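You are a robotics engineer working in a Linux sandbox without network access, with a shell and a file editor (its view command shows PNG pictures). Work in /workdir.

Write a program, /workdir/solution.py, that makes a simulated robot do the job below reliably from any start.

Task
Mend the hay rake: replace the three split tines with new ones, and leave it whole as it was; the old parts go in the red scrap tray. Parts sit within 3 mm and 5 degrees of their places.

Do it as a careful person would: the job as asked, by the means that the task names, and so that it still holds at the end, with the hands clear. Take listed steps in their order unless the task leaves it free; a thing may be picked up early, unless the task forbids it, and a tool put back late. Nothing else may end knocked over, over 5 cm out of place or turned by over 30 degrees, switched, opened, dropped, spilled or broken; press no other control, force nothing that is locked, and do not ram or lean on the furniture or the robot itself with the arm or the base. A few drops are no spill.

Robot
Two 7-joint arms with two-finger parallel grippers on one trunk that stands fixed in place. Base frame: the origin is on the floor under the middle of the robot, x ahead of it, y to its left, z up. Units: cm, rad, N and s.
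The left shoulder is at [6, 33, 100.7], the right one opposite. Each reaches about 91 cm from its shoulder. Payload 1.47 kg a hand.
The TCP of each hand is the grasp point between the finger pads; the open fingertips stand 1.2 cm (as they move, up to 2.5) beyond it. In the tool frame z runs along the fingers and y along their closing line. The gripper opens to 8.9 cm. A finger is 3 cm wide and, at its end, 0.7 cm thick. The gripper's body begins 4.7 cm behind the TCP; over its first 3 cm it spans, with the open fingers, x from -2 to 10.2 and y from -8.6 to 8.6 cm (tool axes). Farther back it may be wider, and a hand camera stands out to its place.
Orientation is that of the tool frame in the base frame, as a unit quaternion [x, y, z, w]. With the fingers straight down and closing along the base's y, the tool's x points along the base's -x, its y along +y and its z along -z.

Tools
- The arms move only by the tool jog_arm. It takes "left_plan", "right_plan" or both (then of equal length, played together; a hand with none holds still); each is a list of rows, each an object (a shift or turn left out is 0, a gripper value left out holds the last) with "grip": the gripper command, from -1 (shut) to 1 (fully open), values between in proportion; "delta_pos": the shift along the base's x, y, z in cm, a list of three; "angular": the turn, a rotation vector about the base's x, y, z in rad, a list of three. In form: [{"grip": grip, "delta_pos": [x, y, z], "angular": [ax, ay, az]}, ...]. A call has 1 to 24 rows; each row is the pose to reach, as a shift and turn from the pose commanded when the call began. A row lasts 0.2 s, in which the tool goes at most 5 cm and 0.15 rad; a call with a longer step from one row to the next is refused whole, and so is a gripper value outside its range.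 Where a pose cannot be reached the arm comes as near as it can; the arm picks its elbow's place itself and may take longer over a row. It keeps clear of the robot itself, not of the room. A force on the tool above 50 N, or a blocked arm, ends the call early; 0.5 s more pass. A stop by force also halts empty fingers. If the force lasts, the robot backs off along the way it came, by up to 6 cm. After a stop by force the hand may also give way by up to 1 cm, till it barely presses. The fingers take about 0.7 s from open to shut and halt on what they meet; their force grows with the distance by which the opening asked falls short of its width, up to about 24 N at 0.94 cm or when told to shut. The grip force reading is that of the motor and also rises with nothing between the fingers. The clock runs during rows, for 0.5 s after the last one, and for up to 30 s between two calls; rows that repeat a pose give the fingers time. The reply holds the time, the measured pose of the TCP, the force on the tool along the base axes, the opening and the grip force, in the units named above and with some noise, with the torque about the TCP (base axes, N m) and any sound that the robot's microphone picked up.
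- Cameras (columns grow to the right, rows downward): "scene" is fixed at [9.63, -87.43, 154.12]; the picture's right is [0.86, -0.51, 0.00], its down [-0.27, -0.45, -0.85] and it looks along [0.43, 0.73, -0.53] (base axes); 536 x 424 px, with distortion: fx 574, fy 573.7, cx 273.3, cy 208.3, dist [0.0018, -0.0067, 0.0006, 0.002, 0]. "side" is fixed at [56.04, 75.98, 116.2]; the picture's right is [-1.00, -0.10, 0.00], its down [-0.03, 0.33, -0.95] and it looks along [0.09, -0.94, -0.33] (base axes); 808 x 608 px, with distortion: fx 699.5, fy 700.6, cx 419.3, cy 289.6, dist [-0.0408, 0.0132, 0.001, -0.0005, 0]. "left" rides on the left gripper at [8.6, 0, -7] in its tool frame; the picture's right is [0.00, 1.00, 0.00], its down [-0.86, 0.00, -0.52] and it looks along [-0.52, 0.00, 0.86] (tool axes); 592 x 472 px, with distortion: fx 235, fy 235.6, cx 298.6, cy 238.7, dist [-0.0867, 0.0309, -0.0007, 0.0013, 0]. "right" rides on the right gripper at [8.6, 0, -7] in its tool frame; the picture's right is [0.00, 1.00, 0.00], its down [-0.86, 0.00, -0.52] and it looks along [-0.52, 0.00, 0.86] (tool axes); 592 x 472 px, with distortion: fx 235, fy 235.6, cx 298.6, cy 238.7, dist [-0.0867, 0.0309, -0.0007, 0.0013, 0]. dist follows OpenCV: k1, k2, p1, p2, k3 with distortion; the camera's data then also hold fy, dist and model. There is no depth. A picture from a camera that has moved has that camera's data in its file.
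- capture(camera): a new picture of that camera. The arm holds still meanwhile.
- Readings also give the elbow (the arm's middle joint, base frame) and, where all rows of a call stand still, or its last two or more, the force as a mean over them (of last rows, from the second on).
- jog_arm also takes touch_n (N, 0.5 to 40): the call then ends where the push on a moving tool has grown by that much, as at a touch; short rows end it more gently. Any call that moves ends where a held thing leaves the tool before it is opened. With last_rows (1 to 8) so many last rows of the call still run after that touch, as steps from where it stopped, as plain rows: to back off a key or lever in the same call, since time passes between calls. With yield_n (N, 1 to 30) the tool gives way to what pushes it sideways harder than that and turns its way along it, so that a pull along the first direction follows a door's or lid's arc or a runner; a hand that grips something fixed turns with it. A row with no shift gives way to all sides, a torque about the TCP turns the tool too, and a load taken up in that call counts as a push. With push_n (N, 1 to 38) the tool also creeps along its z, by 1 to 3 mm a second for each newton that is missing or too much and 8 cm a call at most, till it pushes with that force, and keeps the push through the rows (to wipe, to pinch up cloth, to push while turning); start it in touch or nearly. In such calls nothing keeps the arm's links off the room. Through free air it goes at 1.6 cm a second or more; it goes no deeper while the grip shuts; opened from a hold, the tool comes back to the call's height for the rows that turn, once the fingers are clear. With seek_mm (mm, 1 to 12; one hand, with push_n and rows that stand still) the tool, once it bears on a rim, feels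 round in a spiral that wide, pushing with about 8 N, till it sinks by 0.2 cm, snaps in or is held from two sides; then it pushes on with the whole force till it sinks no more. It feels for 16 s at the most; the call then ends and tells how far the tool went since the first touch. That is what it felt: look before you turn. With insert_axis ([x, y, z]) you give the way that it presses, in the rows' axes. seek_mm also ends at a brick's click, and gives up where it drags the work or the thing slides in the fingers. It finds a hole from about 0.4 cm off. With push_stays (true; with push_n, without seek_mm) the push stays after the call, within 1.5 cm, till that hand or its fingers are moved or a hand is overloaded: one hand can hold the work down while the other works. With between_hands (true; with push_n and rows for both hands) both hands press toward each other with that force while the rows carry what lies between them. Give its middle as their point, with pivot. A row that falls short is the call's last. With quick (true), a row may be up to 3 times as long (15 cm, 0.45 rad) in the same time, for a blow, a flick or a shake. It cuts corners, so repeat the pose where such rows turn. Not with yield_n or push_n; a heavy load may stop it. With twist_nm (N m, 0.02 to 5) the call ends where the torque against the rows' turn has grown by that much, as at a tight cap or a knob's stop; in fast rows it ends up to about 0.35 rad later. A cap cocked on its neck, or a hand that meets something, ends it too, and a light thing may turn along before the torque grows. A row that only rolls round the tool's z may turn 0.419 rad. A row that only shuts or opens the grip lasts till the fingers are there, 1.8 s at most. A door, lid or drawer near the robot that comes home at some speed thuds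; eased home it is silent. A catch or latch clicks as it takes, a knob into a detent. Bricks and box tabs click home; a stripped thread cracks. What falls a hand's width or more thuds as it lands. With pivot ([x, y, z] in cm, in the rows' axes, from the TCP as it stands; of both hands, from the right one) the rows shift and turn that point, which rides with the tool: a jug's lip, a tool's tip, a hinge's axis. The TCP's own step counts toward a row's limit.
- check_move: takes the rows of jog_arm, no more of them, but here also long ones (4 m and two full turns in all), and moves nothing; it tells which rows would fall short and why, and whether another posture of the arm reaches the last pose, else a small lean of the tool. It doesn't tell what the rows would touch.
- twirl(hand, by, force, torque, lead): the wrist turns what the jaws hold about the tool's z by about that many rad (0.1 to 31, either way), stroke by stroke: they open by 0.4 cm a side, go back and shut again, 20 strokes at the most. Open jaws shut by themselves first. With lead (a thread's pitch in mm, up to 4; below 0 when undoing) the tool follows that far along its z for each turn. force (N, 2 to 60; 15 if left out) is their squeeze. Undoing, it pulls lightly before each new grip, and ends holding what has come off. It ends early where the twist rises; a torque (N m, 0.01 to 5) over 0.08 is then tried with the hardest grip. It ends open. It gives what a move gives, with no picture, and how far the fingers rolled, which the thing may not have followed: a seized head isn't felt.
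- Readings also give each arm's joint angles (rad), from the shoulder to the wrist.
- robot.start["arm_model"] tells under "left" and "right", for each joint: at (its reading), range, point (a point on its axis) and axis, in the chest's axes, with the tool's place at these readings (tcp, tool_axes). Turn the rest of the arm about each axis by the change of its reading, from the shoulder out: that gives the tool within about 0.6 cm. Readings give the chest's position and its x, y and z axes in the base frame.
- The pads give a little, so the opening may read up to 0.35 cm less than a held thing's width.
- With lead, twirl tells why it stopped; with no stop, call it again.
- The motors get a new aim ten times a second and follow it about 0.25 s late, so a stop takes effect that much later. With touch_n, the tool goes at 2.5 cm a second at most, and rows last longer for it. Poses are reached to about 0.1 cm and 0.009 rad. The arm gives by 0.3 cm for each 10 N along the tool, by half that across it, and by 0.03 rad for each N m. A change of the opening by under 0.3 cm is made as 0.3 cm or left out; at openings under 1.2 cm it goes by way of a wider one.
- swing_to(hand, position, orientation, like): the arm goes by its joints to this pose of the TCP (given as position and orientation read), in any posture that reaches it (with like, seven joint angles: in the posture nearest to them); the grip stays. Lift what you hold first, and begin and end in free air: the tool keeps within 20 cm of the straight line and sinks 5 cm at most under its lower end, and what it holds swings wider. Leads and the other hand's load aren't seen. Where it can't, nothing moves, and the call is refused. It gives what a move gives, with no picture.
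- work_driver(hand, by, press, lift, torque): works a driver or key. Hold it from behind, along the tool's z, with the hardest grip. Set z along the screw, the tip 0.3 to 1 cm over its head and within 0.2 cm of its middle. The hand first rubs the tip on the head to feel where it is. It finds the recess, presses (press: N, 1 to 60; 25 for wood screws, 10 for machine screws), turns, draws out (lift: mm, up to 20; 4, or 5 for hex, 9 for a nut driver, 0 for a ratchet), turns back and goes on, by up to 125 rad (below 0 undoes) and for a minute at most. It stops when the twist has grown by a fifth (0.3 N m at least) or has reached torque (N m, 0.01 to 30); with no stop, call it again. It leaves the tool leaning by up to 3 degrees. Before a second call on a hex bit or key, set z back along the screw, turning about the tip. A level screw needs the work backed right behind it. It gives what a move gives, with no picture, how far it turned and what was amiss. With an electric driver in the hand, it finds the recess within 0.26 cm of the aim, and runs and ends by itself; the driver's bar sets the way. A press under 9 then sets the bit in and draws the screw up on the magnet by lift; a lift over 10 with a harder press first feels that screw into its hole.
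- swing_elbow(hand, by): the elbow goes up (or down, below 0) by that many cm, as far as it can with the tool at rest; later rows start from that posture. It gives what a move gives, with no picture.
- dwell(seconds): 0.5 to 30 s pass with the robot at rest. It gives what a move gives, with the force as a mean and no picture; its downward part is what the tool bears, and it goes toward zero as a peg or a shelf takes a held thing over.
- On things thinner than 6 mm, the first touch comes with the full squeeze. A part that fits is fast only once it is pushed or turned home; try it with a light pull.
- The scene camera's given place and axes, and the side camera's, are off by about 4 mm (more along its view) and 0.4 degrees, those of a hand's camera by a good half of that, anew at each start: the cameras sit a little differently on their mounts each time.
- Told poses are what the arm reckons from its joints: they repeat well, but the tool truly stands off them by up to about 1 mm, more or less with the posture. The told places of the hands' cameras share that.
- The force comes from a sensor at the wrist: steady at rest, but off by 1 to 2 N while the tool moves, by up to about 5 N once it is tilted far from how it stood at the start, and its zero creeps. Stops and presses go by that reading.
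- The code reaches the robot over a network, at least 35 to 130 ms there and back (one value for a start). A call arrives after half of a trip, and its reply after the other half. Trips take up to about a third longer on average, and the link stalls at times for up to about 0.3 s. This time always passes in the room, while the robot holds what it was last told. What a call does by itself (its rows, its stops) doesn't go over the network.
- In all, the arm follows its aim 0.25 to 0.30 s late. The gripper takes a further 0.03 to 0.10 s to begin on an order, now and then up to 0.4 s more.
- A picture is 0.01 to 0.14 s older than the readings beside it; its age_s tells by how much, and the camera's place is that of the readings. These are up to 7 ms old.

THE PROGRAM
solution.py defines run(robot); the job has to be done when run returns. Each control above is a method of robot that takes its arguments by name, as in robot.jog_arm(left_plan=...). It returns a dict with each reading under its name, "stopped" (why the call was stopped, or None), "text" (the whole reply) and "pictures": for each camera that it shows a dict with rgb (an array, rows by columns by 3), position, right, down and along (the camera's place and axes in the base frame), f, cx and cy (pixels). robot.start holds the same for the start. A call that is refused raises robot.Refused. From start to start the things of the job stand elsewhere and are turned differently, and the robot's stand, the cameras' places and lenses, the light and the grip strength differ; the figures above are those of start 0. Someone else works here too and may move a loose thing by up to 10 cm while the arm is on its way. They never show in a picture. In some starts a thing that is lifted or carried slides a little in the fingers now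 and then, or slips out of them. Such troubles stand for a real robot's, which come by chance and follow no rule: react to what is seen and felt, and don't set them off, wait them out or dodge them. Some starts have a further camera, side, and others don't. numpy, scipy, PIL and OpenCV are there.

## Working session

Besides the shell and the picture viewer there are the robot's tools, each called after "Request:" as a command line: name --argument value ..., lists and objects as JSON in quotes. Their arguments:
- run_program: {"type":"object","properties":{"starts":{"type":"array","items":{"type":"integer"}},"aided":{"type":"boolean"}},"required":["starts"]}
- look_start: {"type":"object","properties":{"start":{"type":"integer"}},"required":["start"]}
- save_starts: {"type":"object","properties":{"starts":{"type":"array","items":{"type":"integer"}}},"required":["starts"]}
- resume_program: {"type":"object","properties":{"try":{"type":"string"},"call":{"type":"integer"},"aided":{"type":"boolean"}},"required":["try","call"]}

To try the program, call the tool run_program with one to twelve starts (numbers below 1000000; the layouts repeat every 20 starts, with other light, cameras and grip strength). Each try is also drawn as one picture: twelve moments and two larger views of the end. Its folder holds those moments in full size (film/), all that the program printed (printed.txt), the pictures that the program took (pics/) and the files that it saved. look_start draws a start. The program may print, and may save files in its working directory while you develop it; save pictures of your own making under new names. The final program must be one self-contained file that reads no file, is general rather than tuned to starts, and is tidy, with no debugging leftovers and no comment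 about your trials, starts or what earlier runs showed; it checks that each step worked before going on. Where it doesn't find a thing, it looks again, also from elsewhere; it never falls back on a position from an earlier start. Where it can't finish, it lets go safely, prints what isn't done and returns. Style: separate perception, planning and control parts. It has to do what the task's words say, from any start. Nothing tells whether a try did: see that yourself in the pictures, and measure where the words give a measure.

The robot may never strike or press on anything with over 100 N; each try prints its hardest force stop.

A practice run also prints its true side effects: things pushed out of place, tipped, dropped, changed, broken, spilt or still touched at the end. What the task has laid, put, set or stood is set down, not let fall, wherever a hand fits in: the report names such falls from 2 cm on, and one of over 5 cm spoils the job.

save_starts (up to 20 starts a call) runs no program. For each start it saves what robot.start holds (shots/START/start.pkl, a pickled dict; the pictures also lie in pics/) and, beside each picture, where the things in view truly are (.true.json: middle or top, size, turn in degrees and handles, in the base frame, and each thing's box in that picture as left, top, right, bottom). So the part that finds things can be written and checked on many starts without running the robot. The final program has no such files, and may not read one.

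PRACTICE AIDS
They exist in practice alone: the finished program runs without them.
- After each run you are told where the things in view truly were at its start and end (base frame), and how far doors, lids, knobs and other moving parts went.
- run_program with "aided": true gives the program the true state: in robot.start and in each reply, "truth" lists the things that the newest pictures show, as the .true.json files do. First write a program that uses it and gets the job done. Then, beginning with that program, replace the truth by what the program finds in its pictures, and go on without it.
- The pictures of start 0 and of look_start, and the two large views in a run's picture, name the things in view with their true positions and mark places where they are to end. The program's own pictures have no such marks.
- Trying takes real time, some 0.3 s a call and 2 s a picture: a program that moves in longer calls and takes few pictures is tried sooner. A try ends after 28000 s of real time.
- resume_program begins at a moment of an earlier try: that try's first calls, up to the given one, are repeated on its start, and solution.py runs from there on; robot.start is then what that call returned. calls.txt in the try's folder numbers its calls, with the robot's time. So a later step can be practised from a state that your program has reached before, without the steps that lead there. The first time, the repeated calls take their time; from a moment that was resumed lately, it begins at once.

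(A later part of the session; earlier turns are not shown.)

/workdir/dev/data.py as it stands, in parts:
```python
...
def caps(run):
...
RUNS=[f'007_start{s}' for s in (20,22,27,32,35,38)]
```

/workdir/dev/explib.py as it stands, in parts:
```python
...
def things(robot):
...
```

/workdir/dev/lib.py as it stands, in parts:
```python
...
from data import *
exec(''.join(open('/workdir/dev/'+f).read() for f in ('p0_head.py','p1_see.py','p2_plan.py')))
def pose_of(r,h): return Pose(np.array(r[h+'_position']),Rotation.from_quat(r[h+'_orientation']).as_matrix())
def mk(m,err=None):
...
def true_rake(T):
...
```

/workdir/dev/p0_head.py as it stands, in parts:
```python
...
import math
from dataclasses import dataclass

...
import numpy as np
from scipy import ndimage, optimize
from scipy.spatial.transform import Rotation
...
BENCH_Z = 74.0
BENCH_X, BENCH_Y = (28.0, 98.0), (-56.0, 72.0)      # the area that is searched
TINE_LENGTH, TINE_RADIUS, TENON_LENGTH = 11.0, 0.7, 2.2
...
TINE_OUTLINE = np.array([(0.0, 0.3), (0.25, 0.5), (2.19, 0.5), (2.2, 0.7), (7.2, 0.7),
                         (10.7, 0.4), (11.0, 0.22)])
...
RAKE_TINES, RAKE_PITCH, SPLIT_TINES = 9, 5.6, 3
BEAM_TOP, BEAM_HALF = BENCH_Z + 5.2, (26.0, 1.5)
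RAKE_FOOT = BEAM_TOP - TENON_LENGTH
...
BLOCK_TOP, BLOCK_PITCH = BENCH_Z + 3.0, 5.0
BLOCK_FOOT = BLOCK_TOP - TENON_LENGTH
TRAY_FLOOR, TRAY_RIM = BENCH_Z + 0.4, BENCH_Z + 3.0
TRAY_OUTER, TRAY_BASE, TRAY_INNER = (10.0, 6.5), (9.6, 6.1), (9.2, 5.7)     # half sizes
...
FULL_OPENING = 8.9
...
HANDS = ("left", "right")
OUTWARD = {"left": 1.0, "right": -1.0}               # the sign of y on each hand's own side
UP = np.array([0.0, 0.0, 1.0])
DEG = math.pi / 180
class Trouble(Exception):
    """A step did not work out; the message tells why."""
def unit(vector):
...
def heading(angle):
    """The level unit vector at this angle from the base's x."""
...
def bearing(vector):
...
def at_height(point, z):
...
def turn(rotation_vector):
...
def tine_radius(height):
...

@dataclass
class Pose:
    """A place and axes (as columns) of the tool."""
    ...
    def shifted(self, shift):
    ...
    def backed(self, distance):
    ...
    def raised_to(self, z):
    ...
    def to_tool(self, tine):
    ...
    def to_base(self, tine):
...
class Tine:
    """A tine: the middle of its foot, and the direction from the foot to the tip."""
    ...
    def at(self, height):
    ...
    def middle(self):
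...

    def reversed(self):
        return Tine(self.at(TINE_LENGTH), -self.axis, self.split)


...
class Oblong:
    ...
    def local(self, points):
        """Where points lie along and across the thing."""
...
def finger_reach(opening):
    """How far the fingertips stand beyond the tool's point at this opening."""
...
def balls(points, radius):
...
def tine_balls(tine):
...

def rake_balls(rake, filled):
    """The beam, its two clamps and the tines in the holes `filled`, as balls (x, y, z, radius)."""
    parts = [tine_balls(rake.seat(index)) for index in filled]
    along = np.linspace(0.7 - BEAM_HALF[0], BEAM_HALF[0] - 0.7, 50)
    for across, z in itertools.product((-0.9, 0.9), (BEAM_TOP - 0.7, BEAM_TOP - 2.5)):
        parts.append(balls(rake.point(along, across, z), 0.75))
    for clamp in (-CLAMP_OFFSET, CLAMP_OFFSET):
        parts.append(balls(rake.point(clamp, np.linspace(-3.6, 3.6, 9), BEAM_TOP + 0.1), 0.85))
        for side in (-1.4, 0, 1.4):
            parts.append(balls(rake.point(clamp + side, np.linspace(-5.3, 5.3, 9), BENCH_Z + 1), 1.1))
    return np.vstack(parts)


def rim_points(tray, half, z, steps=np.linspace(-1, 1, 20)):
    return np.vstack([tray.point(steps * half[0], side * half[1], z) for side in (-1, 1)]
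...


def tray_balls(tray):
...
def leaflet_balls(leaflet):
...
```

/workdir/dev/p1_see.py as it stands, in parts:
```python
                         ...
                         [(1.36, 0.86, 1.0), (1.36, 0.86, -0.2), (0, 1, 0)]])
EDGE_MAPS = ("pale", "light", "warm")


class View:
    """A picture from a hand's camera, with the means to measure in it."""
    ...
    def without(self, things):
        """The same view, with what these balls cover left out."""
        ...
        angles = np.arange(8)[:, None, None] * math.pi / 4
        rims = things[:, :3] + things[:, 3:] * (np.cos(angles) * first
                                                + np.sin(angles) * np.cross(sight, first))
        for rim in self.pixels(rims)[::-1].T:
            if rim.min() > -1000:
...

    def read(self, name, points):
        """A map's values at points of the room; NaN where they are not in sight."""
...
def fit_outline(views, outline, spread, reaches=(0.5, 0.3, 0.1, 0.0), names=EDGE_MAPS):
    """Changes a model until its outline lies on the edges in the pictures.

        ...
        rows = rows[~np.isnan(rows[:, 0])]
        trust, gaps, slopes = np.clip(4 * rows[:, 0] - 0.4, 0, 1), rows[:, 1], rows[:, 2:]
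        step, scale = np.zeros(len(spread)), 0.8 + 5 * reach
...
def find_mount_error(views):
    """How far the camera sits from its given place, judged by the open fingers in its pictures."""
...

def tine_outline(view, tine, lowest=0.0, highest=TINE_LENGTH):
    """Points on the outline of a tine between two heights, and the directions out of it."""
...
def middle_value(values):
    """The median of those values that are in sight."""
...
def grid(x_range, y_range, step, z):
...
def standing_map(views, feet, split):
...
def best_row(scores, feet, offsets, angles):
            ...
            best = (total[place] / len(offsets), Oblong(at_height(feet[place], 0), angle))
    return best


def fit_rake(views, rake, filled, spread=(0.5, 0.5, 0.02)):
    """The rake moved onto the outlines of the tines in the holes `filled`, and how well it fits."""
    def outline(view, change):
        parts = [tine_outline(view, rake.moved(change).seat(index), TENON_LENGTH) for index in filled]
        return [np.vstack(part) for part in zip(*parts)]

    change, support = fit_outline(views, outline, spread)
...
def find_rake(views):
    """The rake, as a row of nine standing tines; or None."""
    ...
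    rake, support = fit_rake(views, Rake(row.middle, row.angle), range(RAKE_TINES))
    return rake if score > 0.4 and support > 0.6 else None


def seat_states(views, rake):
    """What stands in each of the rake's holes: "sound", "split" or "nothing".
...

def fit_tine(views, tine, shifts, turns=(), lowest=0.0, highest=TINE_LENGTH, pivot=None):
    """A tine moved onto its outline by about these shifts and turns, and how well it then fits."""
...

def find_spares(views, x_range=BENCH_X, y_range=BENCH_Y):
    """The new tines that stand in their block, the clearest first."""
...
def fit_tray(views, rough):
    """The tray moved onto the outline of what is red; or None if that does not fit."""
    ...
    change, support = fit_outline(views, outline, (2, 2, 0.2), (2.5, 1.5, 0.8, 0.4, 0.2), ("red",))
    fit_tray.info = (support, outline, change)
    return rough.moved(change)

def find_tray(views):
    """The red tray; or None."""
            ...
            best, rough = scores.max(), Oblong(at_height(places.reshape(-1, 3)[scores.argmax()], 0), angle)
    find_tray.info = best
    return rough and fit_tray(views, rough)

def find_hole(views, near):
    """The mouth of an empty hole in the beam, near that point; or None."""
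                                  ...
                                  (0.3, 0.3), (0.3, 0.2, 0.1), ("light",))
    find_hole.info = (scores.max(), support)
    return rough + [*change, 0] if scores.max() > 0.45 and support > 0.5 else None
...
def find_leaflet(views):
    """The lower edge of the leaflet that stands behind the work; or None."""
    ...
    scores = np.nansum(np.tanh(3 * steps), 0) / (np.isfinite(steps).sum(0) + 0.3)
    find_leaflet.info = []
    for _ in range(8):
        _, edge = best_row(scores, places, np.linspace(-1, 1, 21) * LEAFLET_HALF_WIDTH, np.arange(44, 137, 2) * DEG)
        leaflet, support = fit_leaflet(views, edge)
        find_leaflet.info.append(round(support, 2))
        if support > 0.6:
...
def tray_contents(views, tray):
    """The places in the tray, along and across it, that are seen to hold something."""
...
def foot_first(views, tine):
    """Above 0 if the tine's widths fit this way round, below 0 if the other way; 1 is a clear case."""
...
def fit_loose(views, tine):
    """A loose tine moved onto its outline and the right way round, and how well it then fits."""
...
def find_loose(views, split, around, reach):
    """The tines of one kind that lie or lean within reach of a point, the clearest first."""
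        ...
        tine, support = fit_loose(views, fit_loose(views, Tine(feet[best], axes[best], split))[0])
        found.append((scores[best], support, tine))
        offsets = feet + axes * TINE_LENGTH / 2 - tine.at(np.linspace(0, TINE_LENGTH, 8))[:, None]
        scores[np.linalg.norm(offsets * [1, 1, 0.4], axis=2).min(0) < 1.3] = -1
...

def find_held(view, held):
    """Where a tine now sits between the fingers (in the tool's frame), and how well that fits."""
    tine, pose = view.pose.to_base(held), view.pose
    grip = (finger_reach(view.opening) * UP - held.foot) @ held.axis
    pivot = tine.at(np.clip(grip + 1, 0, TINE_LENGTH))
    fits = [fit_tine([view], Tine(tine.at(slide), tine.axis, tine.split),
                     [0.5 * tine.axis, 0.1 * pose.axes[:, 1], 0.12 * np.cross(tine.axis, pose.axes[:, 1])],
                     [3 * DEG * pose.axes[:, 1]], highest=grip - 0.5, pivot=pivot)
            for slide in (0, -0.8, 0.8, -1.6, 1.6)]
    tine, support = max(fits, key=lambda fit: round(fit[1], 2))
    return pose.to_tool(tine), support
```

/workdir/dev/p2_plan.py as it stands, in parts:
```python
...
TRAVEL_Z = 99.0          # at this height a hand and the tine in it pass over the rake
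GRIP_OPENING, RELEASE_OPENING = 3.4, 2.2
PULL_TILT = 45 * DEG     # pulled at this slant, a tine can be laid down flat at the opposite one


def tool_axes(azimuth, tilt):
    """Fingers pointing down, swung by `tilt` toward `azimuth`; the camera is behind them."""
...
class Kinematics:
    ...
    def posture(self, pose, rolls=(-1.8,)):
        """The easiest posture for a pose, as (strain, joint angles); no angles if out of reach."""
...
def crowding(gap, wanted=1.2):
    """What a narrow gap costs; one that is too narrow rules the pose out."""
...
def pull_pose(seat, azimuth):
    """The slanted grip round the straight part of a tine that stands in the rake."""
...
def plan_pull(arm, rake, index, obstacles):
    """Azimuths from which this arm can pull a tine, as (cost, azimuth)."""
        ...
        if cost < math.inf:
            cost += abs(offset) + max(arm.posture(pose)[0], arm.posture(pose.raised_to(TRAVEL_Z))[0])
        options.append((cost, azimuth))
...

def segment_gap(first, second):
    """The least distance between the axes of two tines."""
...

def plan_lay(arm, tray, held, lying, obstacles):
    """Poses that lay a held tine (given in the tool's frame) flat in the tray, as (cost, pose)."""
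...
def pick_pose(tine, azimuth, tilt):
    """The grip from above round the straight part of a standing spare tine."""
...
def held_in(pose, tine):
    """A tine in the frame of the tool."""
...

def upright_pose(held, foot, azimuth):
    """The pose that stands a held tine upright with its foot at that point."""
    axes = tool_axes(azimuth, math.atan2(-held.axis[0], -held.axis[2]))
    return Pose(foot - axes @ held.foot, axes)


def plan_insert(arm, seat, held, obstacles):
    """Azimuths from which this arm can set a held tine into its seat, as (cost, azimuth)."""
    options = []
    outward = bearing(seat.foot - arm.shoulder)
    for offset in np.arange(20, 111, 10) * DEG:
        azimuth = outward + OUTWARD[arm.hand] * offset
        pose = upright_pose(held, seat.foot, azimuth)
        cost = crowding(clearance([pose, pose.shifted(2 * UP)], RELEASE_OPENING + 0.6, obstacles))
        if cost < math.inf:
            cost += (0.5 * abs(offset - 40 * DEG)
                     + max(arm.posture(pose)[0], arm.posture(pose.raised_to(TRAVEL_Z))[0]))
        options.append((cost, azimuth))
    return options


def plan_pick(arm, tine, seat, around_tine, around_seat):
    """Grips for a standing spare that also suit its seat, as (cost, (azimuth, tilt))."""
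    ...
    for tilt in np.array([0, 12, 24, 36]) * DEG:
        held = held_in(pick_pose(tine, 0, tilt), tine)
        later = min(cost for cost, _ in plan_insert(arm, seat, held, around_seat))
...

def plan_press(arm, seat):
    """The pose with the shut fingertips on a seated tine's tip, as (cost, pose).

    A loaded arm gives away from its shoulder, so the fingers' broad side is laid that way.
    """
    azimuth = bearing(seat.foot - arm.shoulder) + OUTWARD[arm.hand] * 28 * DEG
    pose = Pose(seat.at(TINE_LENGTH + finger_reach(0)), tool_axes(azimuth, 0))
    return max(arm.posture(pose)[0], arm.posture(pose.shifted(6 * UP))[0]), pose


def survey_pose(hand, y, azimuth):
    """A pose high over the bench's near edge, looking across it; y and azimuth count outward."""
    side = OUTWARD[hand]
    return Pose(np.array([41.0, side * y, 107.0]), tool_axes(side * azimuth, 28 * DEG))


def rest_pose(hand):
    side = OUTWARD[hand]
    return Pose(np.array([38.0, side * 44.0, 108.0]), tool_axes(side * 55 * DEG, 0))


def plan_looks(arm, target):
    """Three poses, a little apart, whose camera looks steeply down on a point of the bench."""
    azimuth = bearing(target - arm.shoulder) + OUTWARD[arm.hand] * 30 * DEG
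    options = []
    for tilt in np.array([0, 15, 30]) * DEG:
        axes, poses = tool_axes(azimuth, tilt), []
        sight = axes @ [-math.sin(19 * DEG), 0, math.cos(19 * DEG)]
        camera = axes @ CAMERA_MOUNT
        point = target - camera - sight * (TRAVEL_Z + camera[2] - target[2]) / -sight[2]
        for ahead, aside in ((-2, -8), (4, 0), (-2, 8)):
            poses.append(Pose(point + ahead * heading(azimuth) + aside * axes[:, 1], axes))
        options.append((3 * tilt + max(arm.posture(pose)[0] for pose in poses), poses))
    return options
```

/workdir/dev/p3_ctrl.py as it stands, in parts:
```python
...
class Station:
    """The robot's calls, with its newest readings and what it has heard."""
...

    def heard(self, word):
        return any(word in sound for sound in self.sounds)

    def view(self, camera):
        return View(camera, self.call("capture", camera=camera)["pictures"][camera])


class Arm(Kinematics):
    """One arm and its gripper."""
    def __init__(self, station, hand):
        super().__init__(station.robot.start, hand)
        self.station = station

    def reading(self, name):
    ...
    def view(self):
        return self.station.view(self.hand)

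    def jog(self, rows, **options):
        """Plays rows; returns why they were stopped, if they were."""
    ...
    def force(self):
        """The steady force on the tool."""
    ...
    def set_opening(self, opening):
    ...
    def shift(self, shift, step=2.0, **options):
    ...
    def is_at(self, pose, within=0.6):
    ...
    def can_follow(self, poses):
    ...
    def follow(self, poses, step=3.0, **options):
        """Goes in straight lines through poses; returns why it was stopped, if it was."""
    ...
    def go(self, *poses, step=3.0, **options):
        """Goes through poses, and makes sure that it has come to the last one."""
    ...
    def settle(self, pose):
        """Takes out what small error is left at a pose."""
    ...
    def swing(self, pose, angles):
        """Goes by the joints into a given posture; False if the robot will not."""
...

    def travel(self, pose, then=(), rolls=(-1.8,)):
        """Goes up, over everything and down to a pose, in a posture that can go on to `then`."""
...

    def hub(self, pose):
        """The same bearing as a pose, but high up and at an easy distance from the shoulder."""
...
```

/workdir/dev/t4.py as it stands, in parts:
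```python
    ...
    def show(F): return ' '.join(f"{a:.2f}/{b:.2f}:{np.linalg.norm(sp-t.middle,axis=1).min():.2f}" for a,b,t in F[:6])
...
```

View /workdir/view/m.png

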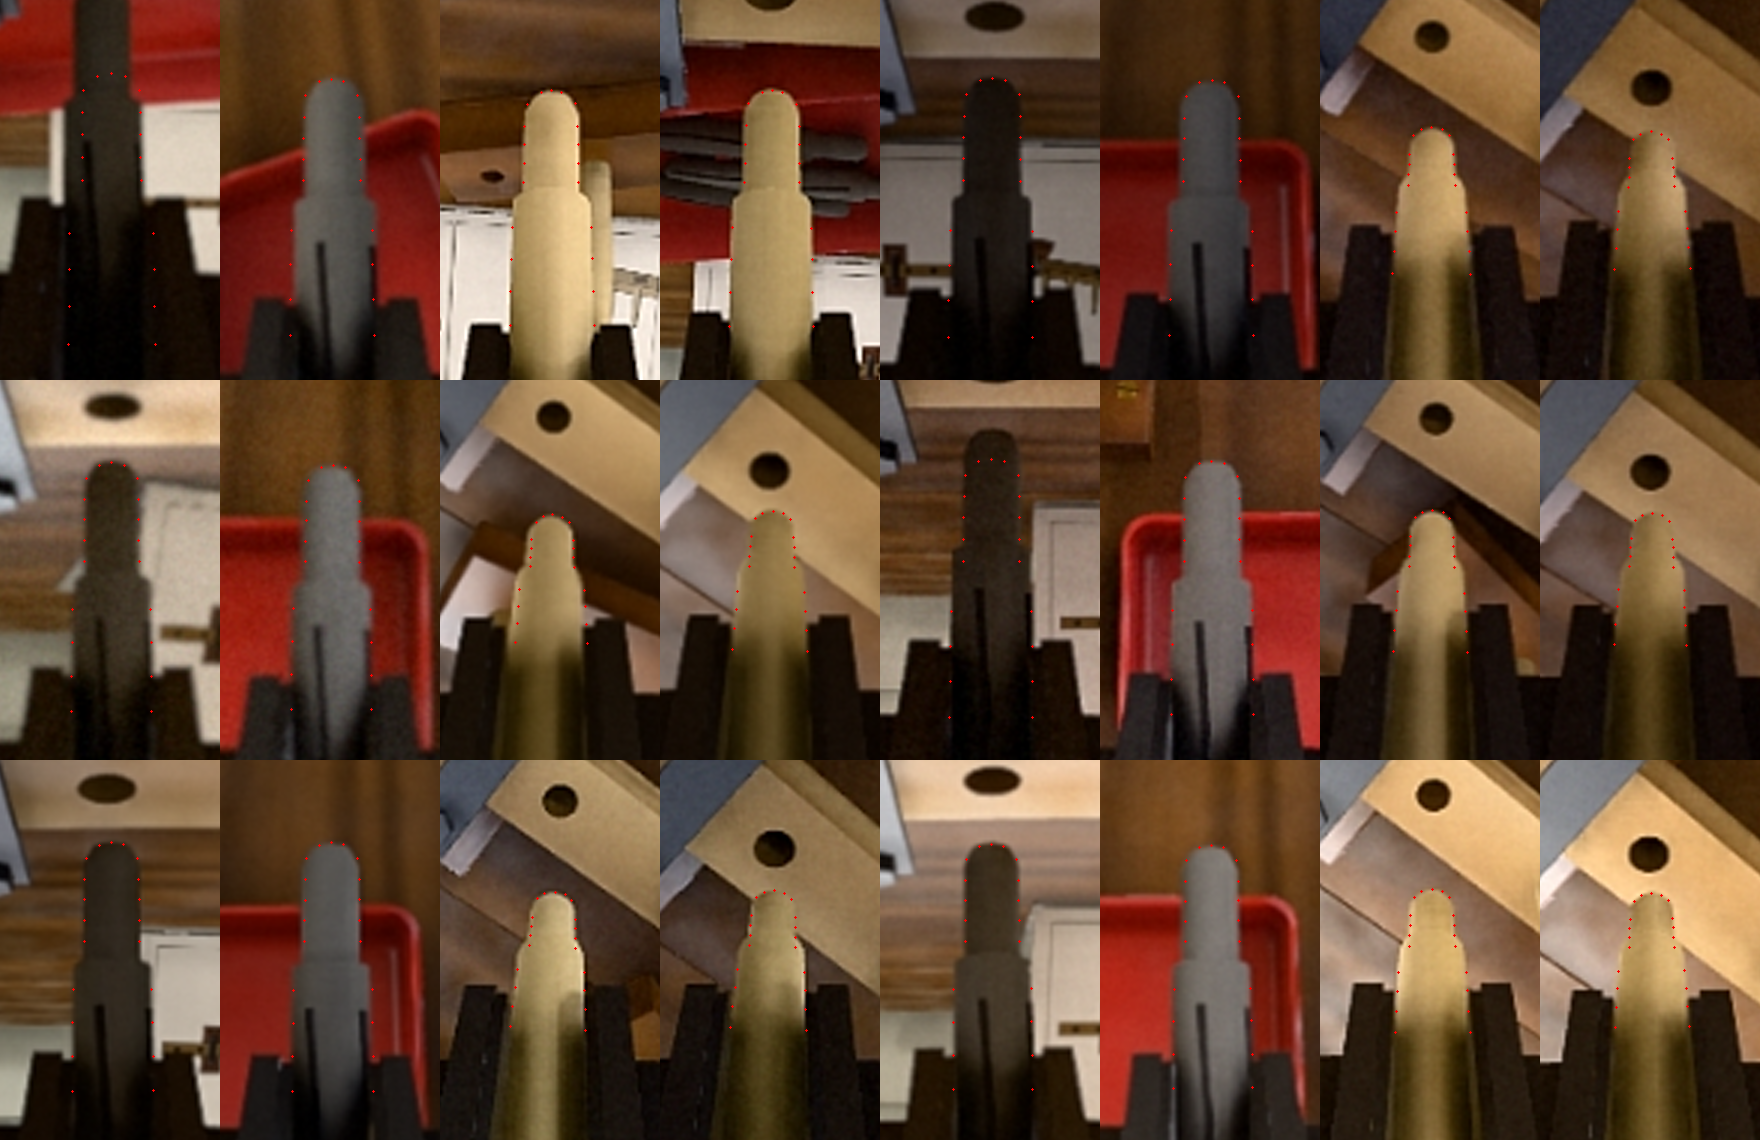

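```bash
cd /workdir/dev; python - <<'E'
s=open('p1_see.py').read()
def swap(name,new):
    global s
    a=s.index('def %s('%name); b=s.find('\n\n\n',a); b=len(s) if b<0 else b
    s=s[:a]+new.strip('\n')+(s[b:] or '\n')
swap('tine_outline','''
def tine_outline(view, tine, lowest=0.0):
    """Points on the outline of a tine above a height, and the directions out of it."""
    side = unit(np.cross(tine.axis, tine.foot - view.origin))
    heights = np.r_[0.5:1.4:0.4, 2.5:10.6:0.6]
    heights = heights[heights > lowest]
    outward = [np.tile(sign * side, (len(heights), 1)) for sign in (-1, 1)]
    points = [tine.at(heights) + tine_radius(heights)[:, None] * out for out in outward]
    ends = [(lowest, -1, [-50, -25, 0, 25, 50]), (TINE_LENGTH, 1, [-50, -25, 0, 25, 50]),
            (TENON_LENGTH, -1, [-65, 65])]
    for height, sign, angles in ends:
        angles, rings = np.c_[angles] * DEG, TINE_OUTLINE[sign * (height - TINE_OUTLINE[:, 0]) >= 0]
        out = sign * np.cos(angles) * unit(np.cross(tine.at(height) - view.origin, side)) + np.sin(angles) * side
        radial = unit(out - np.outer(out @ tine.axis, tine.axis) + 1e-6 * side)
        corners = tine.at(rings[:, 0])[:, None] + rings[:, 1, None, None] * radial
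        points.append(corners[(corners * out).sum(-1).argmax(0), np.arange(len(out))])
        outward.append(out)
    return np.vstack(points), np.vstack(outward)
''')
swap('fit_tine','''
def fit_tine(views, tine, shifts, turns=(), lowest=0.0, pivot=None):
    """A tine moved onto its outline by about these shifts and turns, and how well it then fits."""
    shifts, turns = np.reshape(shifts, (-1, 3)), np.reshape(turns, (-1, 3))
    pivot = tine.middle if pivot is None else pivot

    def moved(change):
        rotation = turn(change[len(shifts):] @ turns)
        return Tine(pivot + rotation @ (tine.foot - pivot) + change[:len(shifts)] @ shifts,
                    rotation @ tine.axis, tine.split)

    change, support = fit_outline(views, lambda view, change: tine_outline(view, moved(change), lowest),
                                  np.ones(len(shifts) + len(turns)))
    return moved(change), support
''')
swap('seat_states','''
def seat_state(views, rake, index):
    """What stands in one of the rake's holes: "sound", "split" or "nothing".

    A sound tine is as pale as the beam; a split one is weathered dark grey.
    """
    tine, support = fit_tine(views, rake.seat(index), np.diag([0.15, 0.15, 0.4]), 0.02 * np.eye(3)[:2], TENON_LENGTH)
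    beam = rake.point(np.linspace(-22, 22, 40), 0, BEAM_TOP - 1.5)
    darker = middle_value(np.hstack([view.read("dark", tine.at(np.linspace(4, 10, 7)))
                                     - middle_value(view.read("dark", beam)) for view in views]))
    note("seat", index, support, darker, tine.foot - rake.seat(index).foot)
    return "nothing" if support < 0.55 else "split" if darker > 0.55 else "sound"
''')
swap('find_spares','''
def find_spares(views):
    """The new tines that stand in their block, the clearest first."""
    feet = grid(BENCH_X, BENCH_Y, 0.3, BLOCK_FOOT)
    scores = standing_map(views, feet, False)
    peaks = (scores == ndimage.maximum_filter(scores, 9)) & (scores > 0.42)
    found = []
    for score, foot in sorted(zip(scores[peaks], feet[peaks].tolist()), reverse=True)[:10]:
        tine, support = fit_tine(views, Tine(np.array(foot), UP), 0.5 * np.eye(3)[:2], lowest=TENON_LENGTH)
        note("spare?", score, support, tine.foot)
        if support > 0.78 and all(np.linalg.norm(tine.foot - other.foot) > 3 for other in found):
            found.append(tine)
    return found
''')
swap('find_held','''
def find_held(view, held):
    """Where a tine now sits between the fingers, in the tool's frame; None if it does not show."""
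    tine, closing = view.pose.to_base(held), view.pose.axes[:, 1]
    pivot = tine.at((1.3 * UP - held.foot) @ held.axis)
    shifts = [0.6 * tine.axis, 0.1 * closing, 0.12 * np.cross(tine.axis, closing)]
    best, found = 0.5, None
    for slide in (0, -0.8, 0.8, -1.6, 1.6, -2.4):
        fitted, support = fit_tine([view], Tine(tine.at(slide), tine.axis, tine.split), shifts,
                                   [2.5 * DEG * closing], pivot=pivot)
        if support > best:
            best, found = support + 0.08, view.pose.to_tool(fitted)
    note("held", best - 0.08, found and (found.foot - held.foot, np.cross(held.axis, found.axis)[1] / DEG))
    return found
''')
s=s.replace('''    fit_tray.info = (support, outline, change)
    return rough.moved(change)''','''    note("tray", support, change)
    return rough.moved(change) if support > 0.5 else None''')
s=s.replace("    find_tray.info = best\n","").replace("find_hole.info = (scores.max(), support)",'note("hole", scores.max(), support, rough + [*change, 0] - near)')
s=s.replace("    find_leaflet.info = []\n","").replace("find_leaflet.info.append(round(support, 2))",'note("leaflet", support, leaflet)')
s=s.replace('''        found.append((scores[best], support, tine))
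''','''        note("loose?", scores[best], support, tine.middle, tine.axis, foot_first(views, tine))
        if scores[best] > 0.3 and support > 0.62 and all(segment_gap(tine, other) > 0.8 for other in found):
            found.append(tine)
''')
s=s.replace('''    return rake if score > 0.4''','''    note("rake", score, support, rake)
    return rake if score > 0.4''')
s=s.replace('EDGE_MAPS = ("pale", "light", "warm")','EDGE_MAPS = ("pale", "dark", "light", "warm")')
s=s.replace("trust, gaps, slopes = np.clip(4 * rows[:, 0] - 0.4, 0, 1)","trust, gaps, slopes = np.clip(3.5 * rows[:, 0] - 0.4, 0, 1)")
open('p1_see.py','w').write(s)

s=open('p2_plan.py').read()
def drop(name):
    global s
    a=s.index('def %s('%name); b=s.find('\n\n\n',a); t=s[a:b]; s=s[:a]+s[b+3:]; return t
seg=drop('segment_gap'); drop('held_in')
s=s.replace("held = held_in(pick_pose(tine, 0, tilt), tine)","held = pick_pose(tine, 0, tilt).to_tool(tine)")
s=s.replace('''PULL_TILT = 45 * DEG ''','''ANY_ROLL = (-1.8, 1.8)   # wrist rolls from which every posture is found
PULL_TILT = 45 * DEG ''')
s=s.replace('''        return best


def clearance''','''        return best

    def strain(self, pose, rolls=(-1.8,)):
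        """How hard it is to come down from the height of travel to a pose."""
        low = self.posture(pose, rolls)[0]
        return low if low == math.inf else max(low, self.posture(pose.raised_to(TRAVEL_Z), rolls)[0])


def clearance''')
s=s.replace("max(arm.posture(pose)[0], arm.posture(pose.raised_to(TRAVEL_Z))[0])","arm.strain(pose)")
swap('ranked','''
def cheapest(options, what):
    """The thing of the cheapest (cost, thing) pair."""
    cost, thing = min(options, key=lambda pair: pair[0], default=(math.inf, None))
    note("plan", what, cost)
    if cost == math.inf:
        raise Trouble(f"there is no way to {what}")
    return thing


def slant_of(held):
    """The tilt of the tool at which a held tine stands upright."""
    return math.atan2(-held.axis[0], -held.axis[2])
''')
swap('plan_lay','''
def flat_pose(held, middle, azimuth):
    """The pose with a held tine level over a point of a floor, and the fingertips on that floor."""
    tilt = slant_of(held) - math.copysign(math.pi / 2, slant_of(held))
    axes = tool_axes(azimuth, tilt)
    drop = max(finger_reach(1.4) * math.cos(tilt) + 1.5 * abs(math.sin(tilt)),
               TINE_RADIUS - (axes @ held.middle)[2])
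    return Pose(at_height(middle - axes @ held.middle, middle[2] + drop), axes)


def plan_lay(arm, tray, held, scrap, obstacles):
    """Poses that lay a held tine flat in the tray, beside the scrap in it, as (cost, pose)."""
    options = []
    for side, skew in itertools.product((0, math.pi), np.array([0, -20, 20, -40, 40]) * DEG):
        strain = arm.strain(flat_pose(held, tray.point(0, 0, TRAY_FLOOR), tray.angle + side + skew))
        for along, across in itertools.product((0, -2.4, 2.4), (-2.9, -1.5, 0, 1.5, 2.9)):
            pose = flat_pose(held, tray.point(along, across, TRAY_FLOOR), tray.angle + side + skew)
            line = tray.local(pose.to_base(held).at(np.linspace(0, TINE_LENGTH, 12)))
            if strain == math.inf or (np.abs(line) > np.subtract(TRAY_INNER, 1.1)).any():
                continue
            gap = clearance([pose.shifted(rise * UP) for rise in (0, 3, 7)], RELEASE_OPENING, obstacles)
            nearest = np.linalg.norm(line[:, None] - scrap, axis=2).min(initial=math.inf)
            options.append((strain + crowding(gap, 0.4) + 2 * abs(skew) + 0.1 * abs(along)
                            - 0.15 * abs(across) + 4 * max(0.0, 2.2 - nearest), pose))
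    return options
''')
swap('upright_pose','''
def upright_pose(held, foot, azimuth):
    """The pose that stands a held tine upright with its foot at that point."""
    axes = tool_axes(azimuth, slant_of(held))
    return Pose(foot - axes @ held.foot, axes)
''')
swap('plan_insert','''
def plan_insert(arm, seat, held, obstacles):
    """Azimuths from which this arm can set a held tine into its seat, as (cost, azimuth)."""
    options = []
    outward = bearing(seat.foot - arm.shoulder)
    for offset in np.arange(-10, 111, 10) * DEG:
        azimuth = outward + OUTWARD[arm.hand] * offset
        pose = upright_pose(held, seat.foot, azimuth)
        cost = crowding(clearance([pose, pose.shifted(2 * UP)], RELEASE_OPENING + 0.6, obstacles))
        if cost < math.inf:
            cost += 0.5 * abs(offset - 40 * DEG) + arm.strain(pose)
        options.append((cost, azimuth))
    return options
''')
swap('plan_press','''
def plan_press(arm, seat):
    """Poses with the shut fingertips on a seated tine's tip, as (cost, pose).

    A loaded arm gives away from its shoulder, so the fingers' broad side is laid that way.
    """
    options = []
    for offset in np.array([28, 45]) * DEG:
        azimuth = bearing(seat.foot - arm.shoulder) + OUTWARD[arm.hand] * offset
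        pose = Pose(seat.at(TINE_LENGTH + finger_reach(0)), tool_axes(azimuth, 0))
        options.append((2 * offset + max(arm.posture(pose)[0], arm.posture(pose.shifted(6 * UP))[0]), pose))
    return options


def gather_pose(tine, floor, slant, lean, height, opening):
    """A grip round a loose tine, and how far the fingertips then reach past its axis.

    `slant` is the angle from the tine to the fingers, `lean` the hand's roll round the tine.
    """
    under = turn(lean * tine.axis) @ unit(tine.axis * tine.axis[2] - UP)
    ahead = math.copysign(1, slant) * under
    axes = np.array([ahead, np.cross(tine.axis, ahead), tine.axis]).T @ tool_axes(0, slant)
    corner = np.array([1.5 * np.clip(4 * under @ axes[:, 0], -1, 1), 0, finger_reach(1.4)])
    point = tine.at(height) - axes @ corner
    lowest = point[2] + corner[2] * axes[2, 2] - np.abs(axes[2, :2]) @ (1.5, opening / 2 + 0.7)
    depth = min(1.4, (lowest - floor - 0.12) / -under[2])
    return Pose(point + depth * under, axes), depth


def plan_gather(arm, tine, floor, slants, obstacles):
    """Grips for a loose tine at these slants, as (cost, (slant, lean, height, opening))."""
    options = []
    for slant, lean in itertools.product(slants, np.array([0, -11, 11, -25, 25]) * DEG):
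        strain = None
        for height, opening in itertools.product((3.2, 4.8, 5.8, 6.8), (3.0, 2.2)):
            pose, depth = gather_pose(tine, floor, slant, lean, height, opening)
            if depth < 0.2 or (slant in UPRIGHT_SLANTS and height < 5):
                continue
            cost = crowding(clearance([pose.shifted(rise * UP) for rise in (0, 2, 5, 9)], opening, obstacles), 0.8)
            if cost < math.inf:
                strain = arm.strain(pose, ANY_ROLL) if strain is None else strain
                options.append((cost + strain + 2 * abs(lean) + 4 * max(0, 0.55 - depth) + 0.2 * abs(height - 5.8)
                                + 0.5 * (3 - opening) + abs(math.cos(slant)), (slant, lean, height, opening)))
    return options


def plan_turn_over(arm, rake, held, obstacles):
    """Poses that lay a held tine on the open bench, where it can be gripped anew to stand it up."""
    options = []
    for along, across, angle in itertools.product((0, -7, 7, -21, 21), (10, -12), np.arange(0, 360, 30) * DEG):
        pose = flat_pose(held, rake.point(along, across, BENCH_Z), rake.angle + angle)
        tine = pose.to_base(held)
        tine = Tine(at_height(tine.foot, BENCH_Z + TINE_RADIUS), tine.axis)
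        again, _ = gather_pose(tine, BENCH_Z, UPRIGHT_SLANTS[0], 0, 5.8, 3.0)
        room = np.linalg.norm(tine_balls(tine)[:, None, :3] - obstacles[:, :3], axis=2).min()
        gap = min(room - 2, clearance([pose, again], GRIP_OPENING + 2, obstacles))
        if gap > 0.5:
            options.append((crowding(gap, 2) + 0.02 * abs(along) + arm.strain(pose, ANY_ROLL)
                            + arm.strain(again, ANY_ROLL), pose))
    return options
''')
s=s.replace('''at the opposite one
''','''at the opposite one
UPRIGHT_SLANTS = (45 * DEG, 52 * DEG)                       # grips that can stand a lying tine up
OTHER_SLANTS = tuple(np.array([90, -90, 65, -65, 120, -120, -45]) * DEG)
''',1)
open('p2_plan.py','w').write(s)

s=open('p0_head.py').read()
s=s.replace("def rake_balls(",seg+"\n\n\ndef rake_balls(")
s=s.replace("def rim_points(",'''def block_balls(feet):
    """The block under spare tines whose feet are at these places."""
    corners = [(x, y, BLOCK_TOP - BLOCK_FOOT - 1) for x in (-1.5, 0, 1.5) for y in (-1.5, 0, 1.5)]
    return balls(np.reshape(feet, (-1, 1, 3)) + corners, 1.1)


def rim_points(''')
open('p0_head.py','w').write(s)

s=open('p3_ctrl.py').read()
s=s.replace('''    def view(self, camera):
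        return View(camera, self.call("capture", camera=camera)["pictures"][camera])

''','').replace('''heard(self, word):
        return any(word in sound for sound in self.sounds)
''','''heard(self, word):
        return any(word in sound for sound in self.sounds)
''')
s=s.replace("        self.station = station\n","        self.station, self.mount_error = station, np.zeros(3)\n")
s=s.replace('''        return self.station.view(self.hand)
''','''        picture = self.station.call("capture", camera=self.hand)["pictures"][self.hand]
        return View(picture, self.pose, self.opening, self.mount_error)
''')
a=s.index('    def travel('); b=s.index('    def hub(')
s=s[:a]+'''    def travel(self, pose, then=(), height=TRAVEL_Z):
        """Goes up, over everything and down to a pose, in a posture that can go on to `then`."""
        lifted, above = self.pose.raised_to(height), pose.raised_to(height)
        hub = self.hub(above)
        angles = self.posture(hub, ANY_ROLL)[1]
        if angles is None or abs(angles[6] - self.reading("joint angles")[6]) < 2.9:
            for way in ([], [hub], [self.hub(lifted), hub]):
                if self.can_follow([lifted, *way, above, pose, *then]):
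                    return self.go(lifted, *way, above, pose)
        self.go(lifted)
        self.follow([self.hub(lifted)])
        if angles is None or not self.swing(hub, angles) or not self.can_follow([above, pose, *then]):
            raise Trouble(f"the {self.hand} arm finds no way there")
        return self.go(above, pose)

    def park(self):
        """Goes out of the other arm's way, and back into the usual posture."""
        pose = rest_pose(self.hand)
        if not self.is_at(pose):
            self.travel(pose)
        angles = self.posture(pose)[1]
        if np.abs(angles - self.reading("joint angles")).max() > 0.5:
            self.swing(pose, angles)

    def ease(self, rest, directions):
        """Gives way to what pushes the tool along these directions; False if nothing does."""
        push = np.transpose(directions) @ (directions @ (self.force() - rest))
        size = np.linalg.norm(push)
        if size > 2:
            self.shift(push / size * np.clip(0.015 * size, 0.08, 0.3))
        return size > 2

'''+s[b:]
open('p3_ctrl.py','w').write(s.rstrip()+'\n\n')
E
cat > p4_job.py <<'E'

# ------------------------------------------------------------------------------------- the job

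SURVEYS = (((26, 22), (11, 0)), ((38, 45), (0, -15)))      # pairs of (y, azimuth in degrees)
TRIES = 4                                                  # how often one step may go wrong
# Where the foot is tried next if it meets the beam: (ahead, aside) from where the hole was seen.
PECKS = ((0, 0), (0.35, 0), (-0.35, 0), (0, 0.3), (0, -0.3), (0.7, 0), (-0.7, 0), (1.05, 0), (-1.05, 0))


class Job:
    """What is known of the bench, and the steps that mend the rake."""

    def __init__(self, robot):
        self.station = Station(robot)
        self.arms = {hand: Arm(self.station, hand) for hand in HANDS}
        self.arm = self.arms["left"]            # the arm at work; the other one is parked
        self.held = self.taken_at = None        # the tine in its fingers, and where it was gripped
        self.rake = self.tray = self.leaflet = None
        self.seats, self.holes = [], {}         # what is in each hole; holes as seen from near by
        self.spares, self.block = [], []        # new tines in the block; the block's holes
        self.scrap, self.scrapped = np.zeros((0, 2)), 0
        self.loose, self.lost = [], []          # fallen tines: found ones; (split, where it fell)
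        self.failures, self.checked = Counter(), False

    # -- keeping track

    def holes_with(self, *states):
        return [index for index, state in enumerate(self.seats) if state in states]

    def rake_shape(self, but=None):
        return rake_balls(self.rake, set(self.holes_with("sound", "split", "set")) - {but})

    def obstacles(self, seat=None, tine=None):
        """All that is on the bench, as balls; but for the tine in that seat, and that tine."""
        parts = [self.rake_shape(seat), block_balls(self.block), tray_balls(self.tray)]
        parts += [tine_balls(other) for other in self.spares + self.loose if other is not tine]
        return np.vstack(parts + ([leaflet_balls(self.leaflet)] if self.leaflet else []))

    def in_tray(self, points):
        return (np.abs(self.tray.local(points)) < TRAY_OUTER).all()

    def use(self, hand):
        for other in HANDS:
            if other != hand:
                self.arms[other].park()
        self.arm = self.arms[hand]
        return self.arm

    def choose(self, plan, usual, what):
        """Plans a step for the usual hand, and for the other one if that is hard; takes the better."""
        options = [(cost, (usual, way)) for cost, way in plan(self.arms[usual])]
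        if all(cost > 3 for cost, _ in options):
            other, = set(HANDS) - {usual}
            options += [(cost + 2, (other, way)) for cost, way in plan(self.arms[other])]
        hand, way = cheapest(options, what)
        return self.use(hand), way

    # -- looking

    def view(self):
        """A new picture, without the tine in the hand."""
        view = self.arm.view()
        return view.without(tine_balls(view.pose.to_base(self.held))) if self.held else view

    def past_rake(self, views):
        return [view.without(self.rake_shape()) for view in views]

    def look_across(self, stations):
        views = []
        for hand in sorted(HANDS, key=lambda hand: hand != self.arm.hand):
            arm = self.use(hand)
            arm.set_opening(FULL_OPENING)
            for y, azimuth in stations:
                arm.travel(survey_pose(hand, y, azimuth * DEG))
                if not arm.mount_error.any():
                    arm.mount_error = find_mount_error([arm.view()])
                views.append(arm.view())
        return views

    def look_down(self, target):
        if not self.held:
            self.arm.go(self.arm.pose.raised_to(TRAVEL_Z))
            self.arm.set_opening(FULL_OPENING)
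        views = []
        for pose in cheapest(plan_looks(self.arm, at_height(target, BENCH_Z)), "look there"):
            self.arm.travel(pose)
            views.append(self.view())
        return views

    def survey(self):
        """Finds the rake, its split tines, the tray, the spares and the leaflet."""
        views = []
        for stations in SURVEYS:
            views += self.look_across(stations)
            self.rake = find_rake(views)
            if self.rake:
                self.seats = [seat_state(views, self.rake, index) for index in range(RAKE_TINES)]
                rest = self.past_rake(views)
                self.tray, self.leaflet = find_tray(rest), find_leaflet(rest)
                self.note_spares(find_spares(rest))
                if self.tray and self.spares and len(self.holes_with("sound")) == RAKE_TINES - SPLIT_TINES:
                    return
        if not (self.rake and self.tray):
            raise Trouble("the rake or the red tray is not to be seen")

    def note_spares(self, spares):
        """Keeps the block's empty holes in mind for as long as the block has not been moved."""
        if any(all(np.linalg.norm(spare.foot - hole) > 1.5 for hole in self.block) for spare in spares):
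            self.block = [spare.foot for spare in spares]
        self.spares = spares

    def check_tray(self, view):
        """Whether the tray is where it was; finds it again if it is not."""
        before, self.tray = self.tray, fit_tray(self.past_rake([view]), self.tray) or self.look_for_tray()
        corners = [rim_points(tray, TRAY_OUTER, 0) for tray in (before, self.tray)]
        return np.abs(corners[0] - corners[1]).max() < 0.7

    def look_for_tray(self):
        tray = find_tray(self.past_rake(self.look_down(self.tray.middle)))
        if tray is None:
            raise Trouble("the red tray is no longer to be seen")
        return tray.moved((0, 0, math.pi * round((self.tray.angle - tray.angle) / math.pi)))

    def check_held(self):
        """Looks how the tine sits in the fingers; returns the picture without it."""
        if not self.arm.holds:
            raise Trouble("the tine is no longer in the hand")
        view = self.arm.view()
        self.held = find_held(view, self.held) or self.held
        return view.without(tine_balls(view.pose.to_base(self.held)))

    # -- the steps

    def grip(self, tine):
        self.arm.set_opening(0)
        if not self.arm.holds:
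            raise Trouble("the fingers did not close on the tine")
        self.taken_at = self.arm.pose
        self.held = self.taken_at.to_tool(tine).centred()

    def pull(self, index):
        """Draws a split tine out of the beam."""
        arm, azimuth = self.choose(lambda arm: plan_pull(arm, self.rake, index, self.obstacles(index)),
                                   "right", "reach a split tine")
        pose = pull_pose(self.rake.seat(index), azimuth)
        arm.set_opening(GRIP_OPENING)
        arm.travel(pose.backed(7).shifted(7 * UP), then=[pose.backed(5), pose])
        views = [arm.view()]
        arm.go(pose.backed(5))
        views.append(arm.view())
        near, _ = fit_rake(views, self.rake, [other for other in self.holes_with("sound", "split")
                                              if abs(other - index) <= 1])
        self.seats[index] = seat_state(views, near, index)
        if self.seats[index] != "split":
            raise Trouble("from near by, that is no split tine")
        pose = pull_pose(near.seat(index), azimuth)
        arm.go(pose.backed(4), pose, step=1, touch_n=8)
        arm.settle(pose)
        rest = arm.force()
        self.grip(Tine(near.seat(index).foot, UP, split=True))
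        arm.ease(rest, pose.axes.T[1:2])
        twist = 4 * DEG * self.failures["pull", index]
        self.station.sounds.clear()
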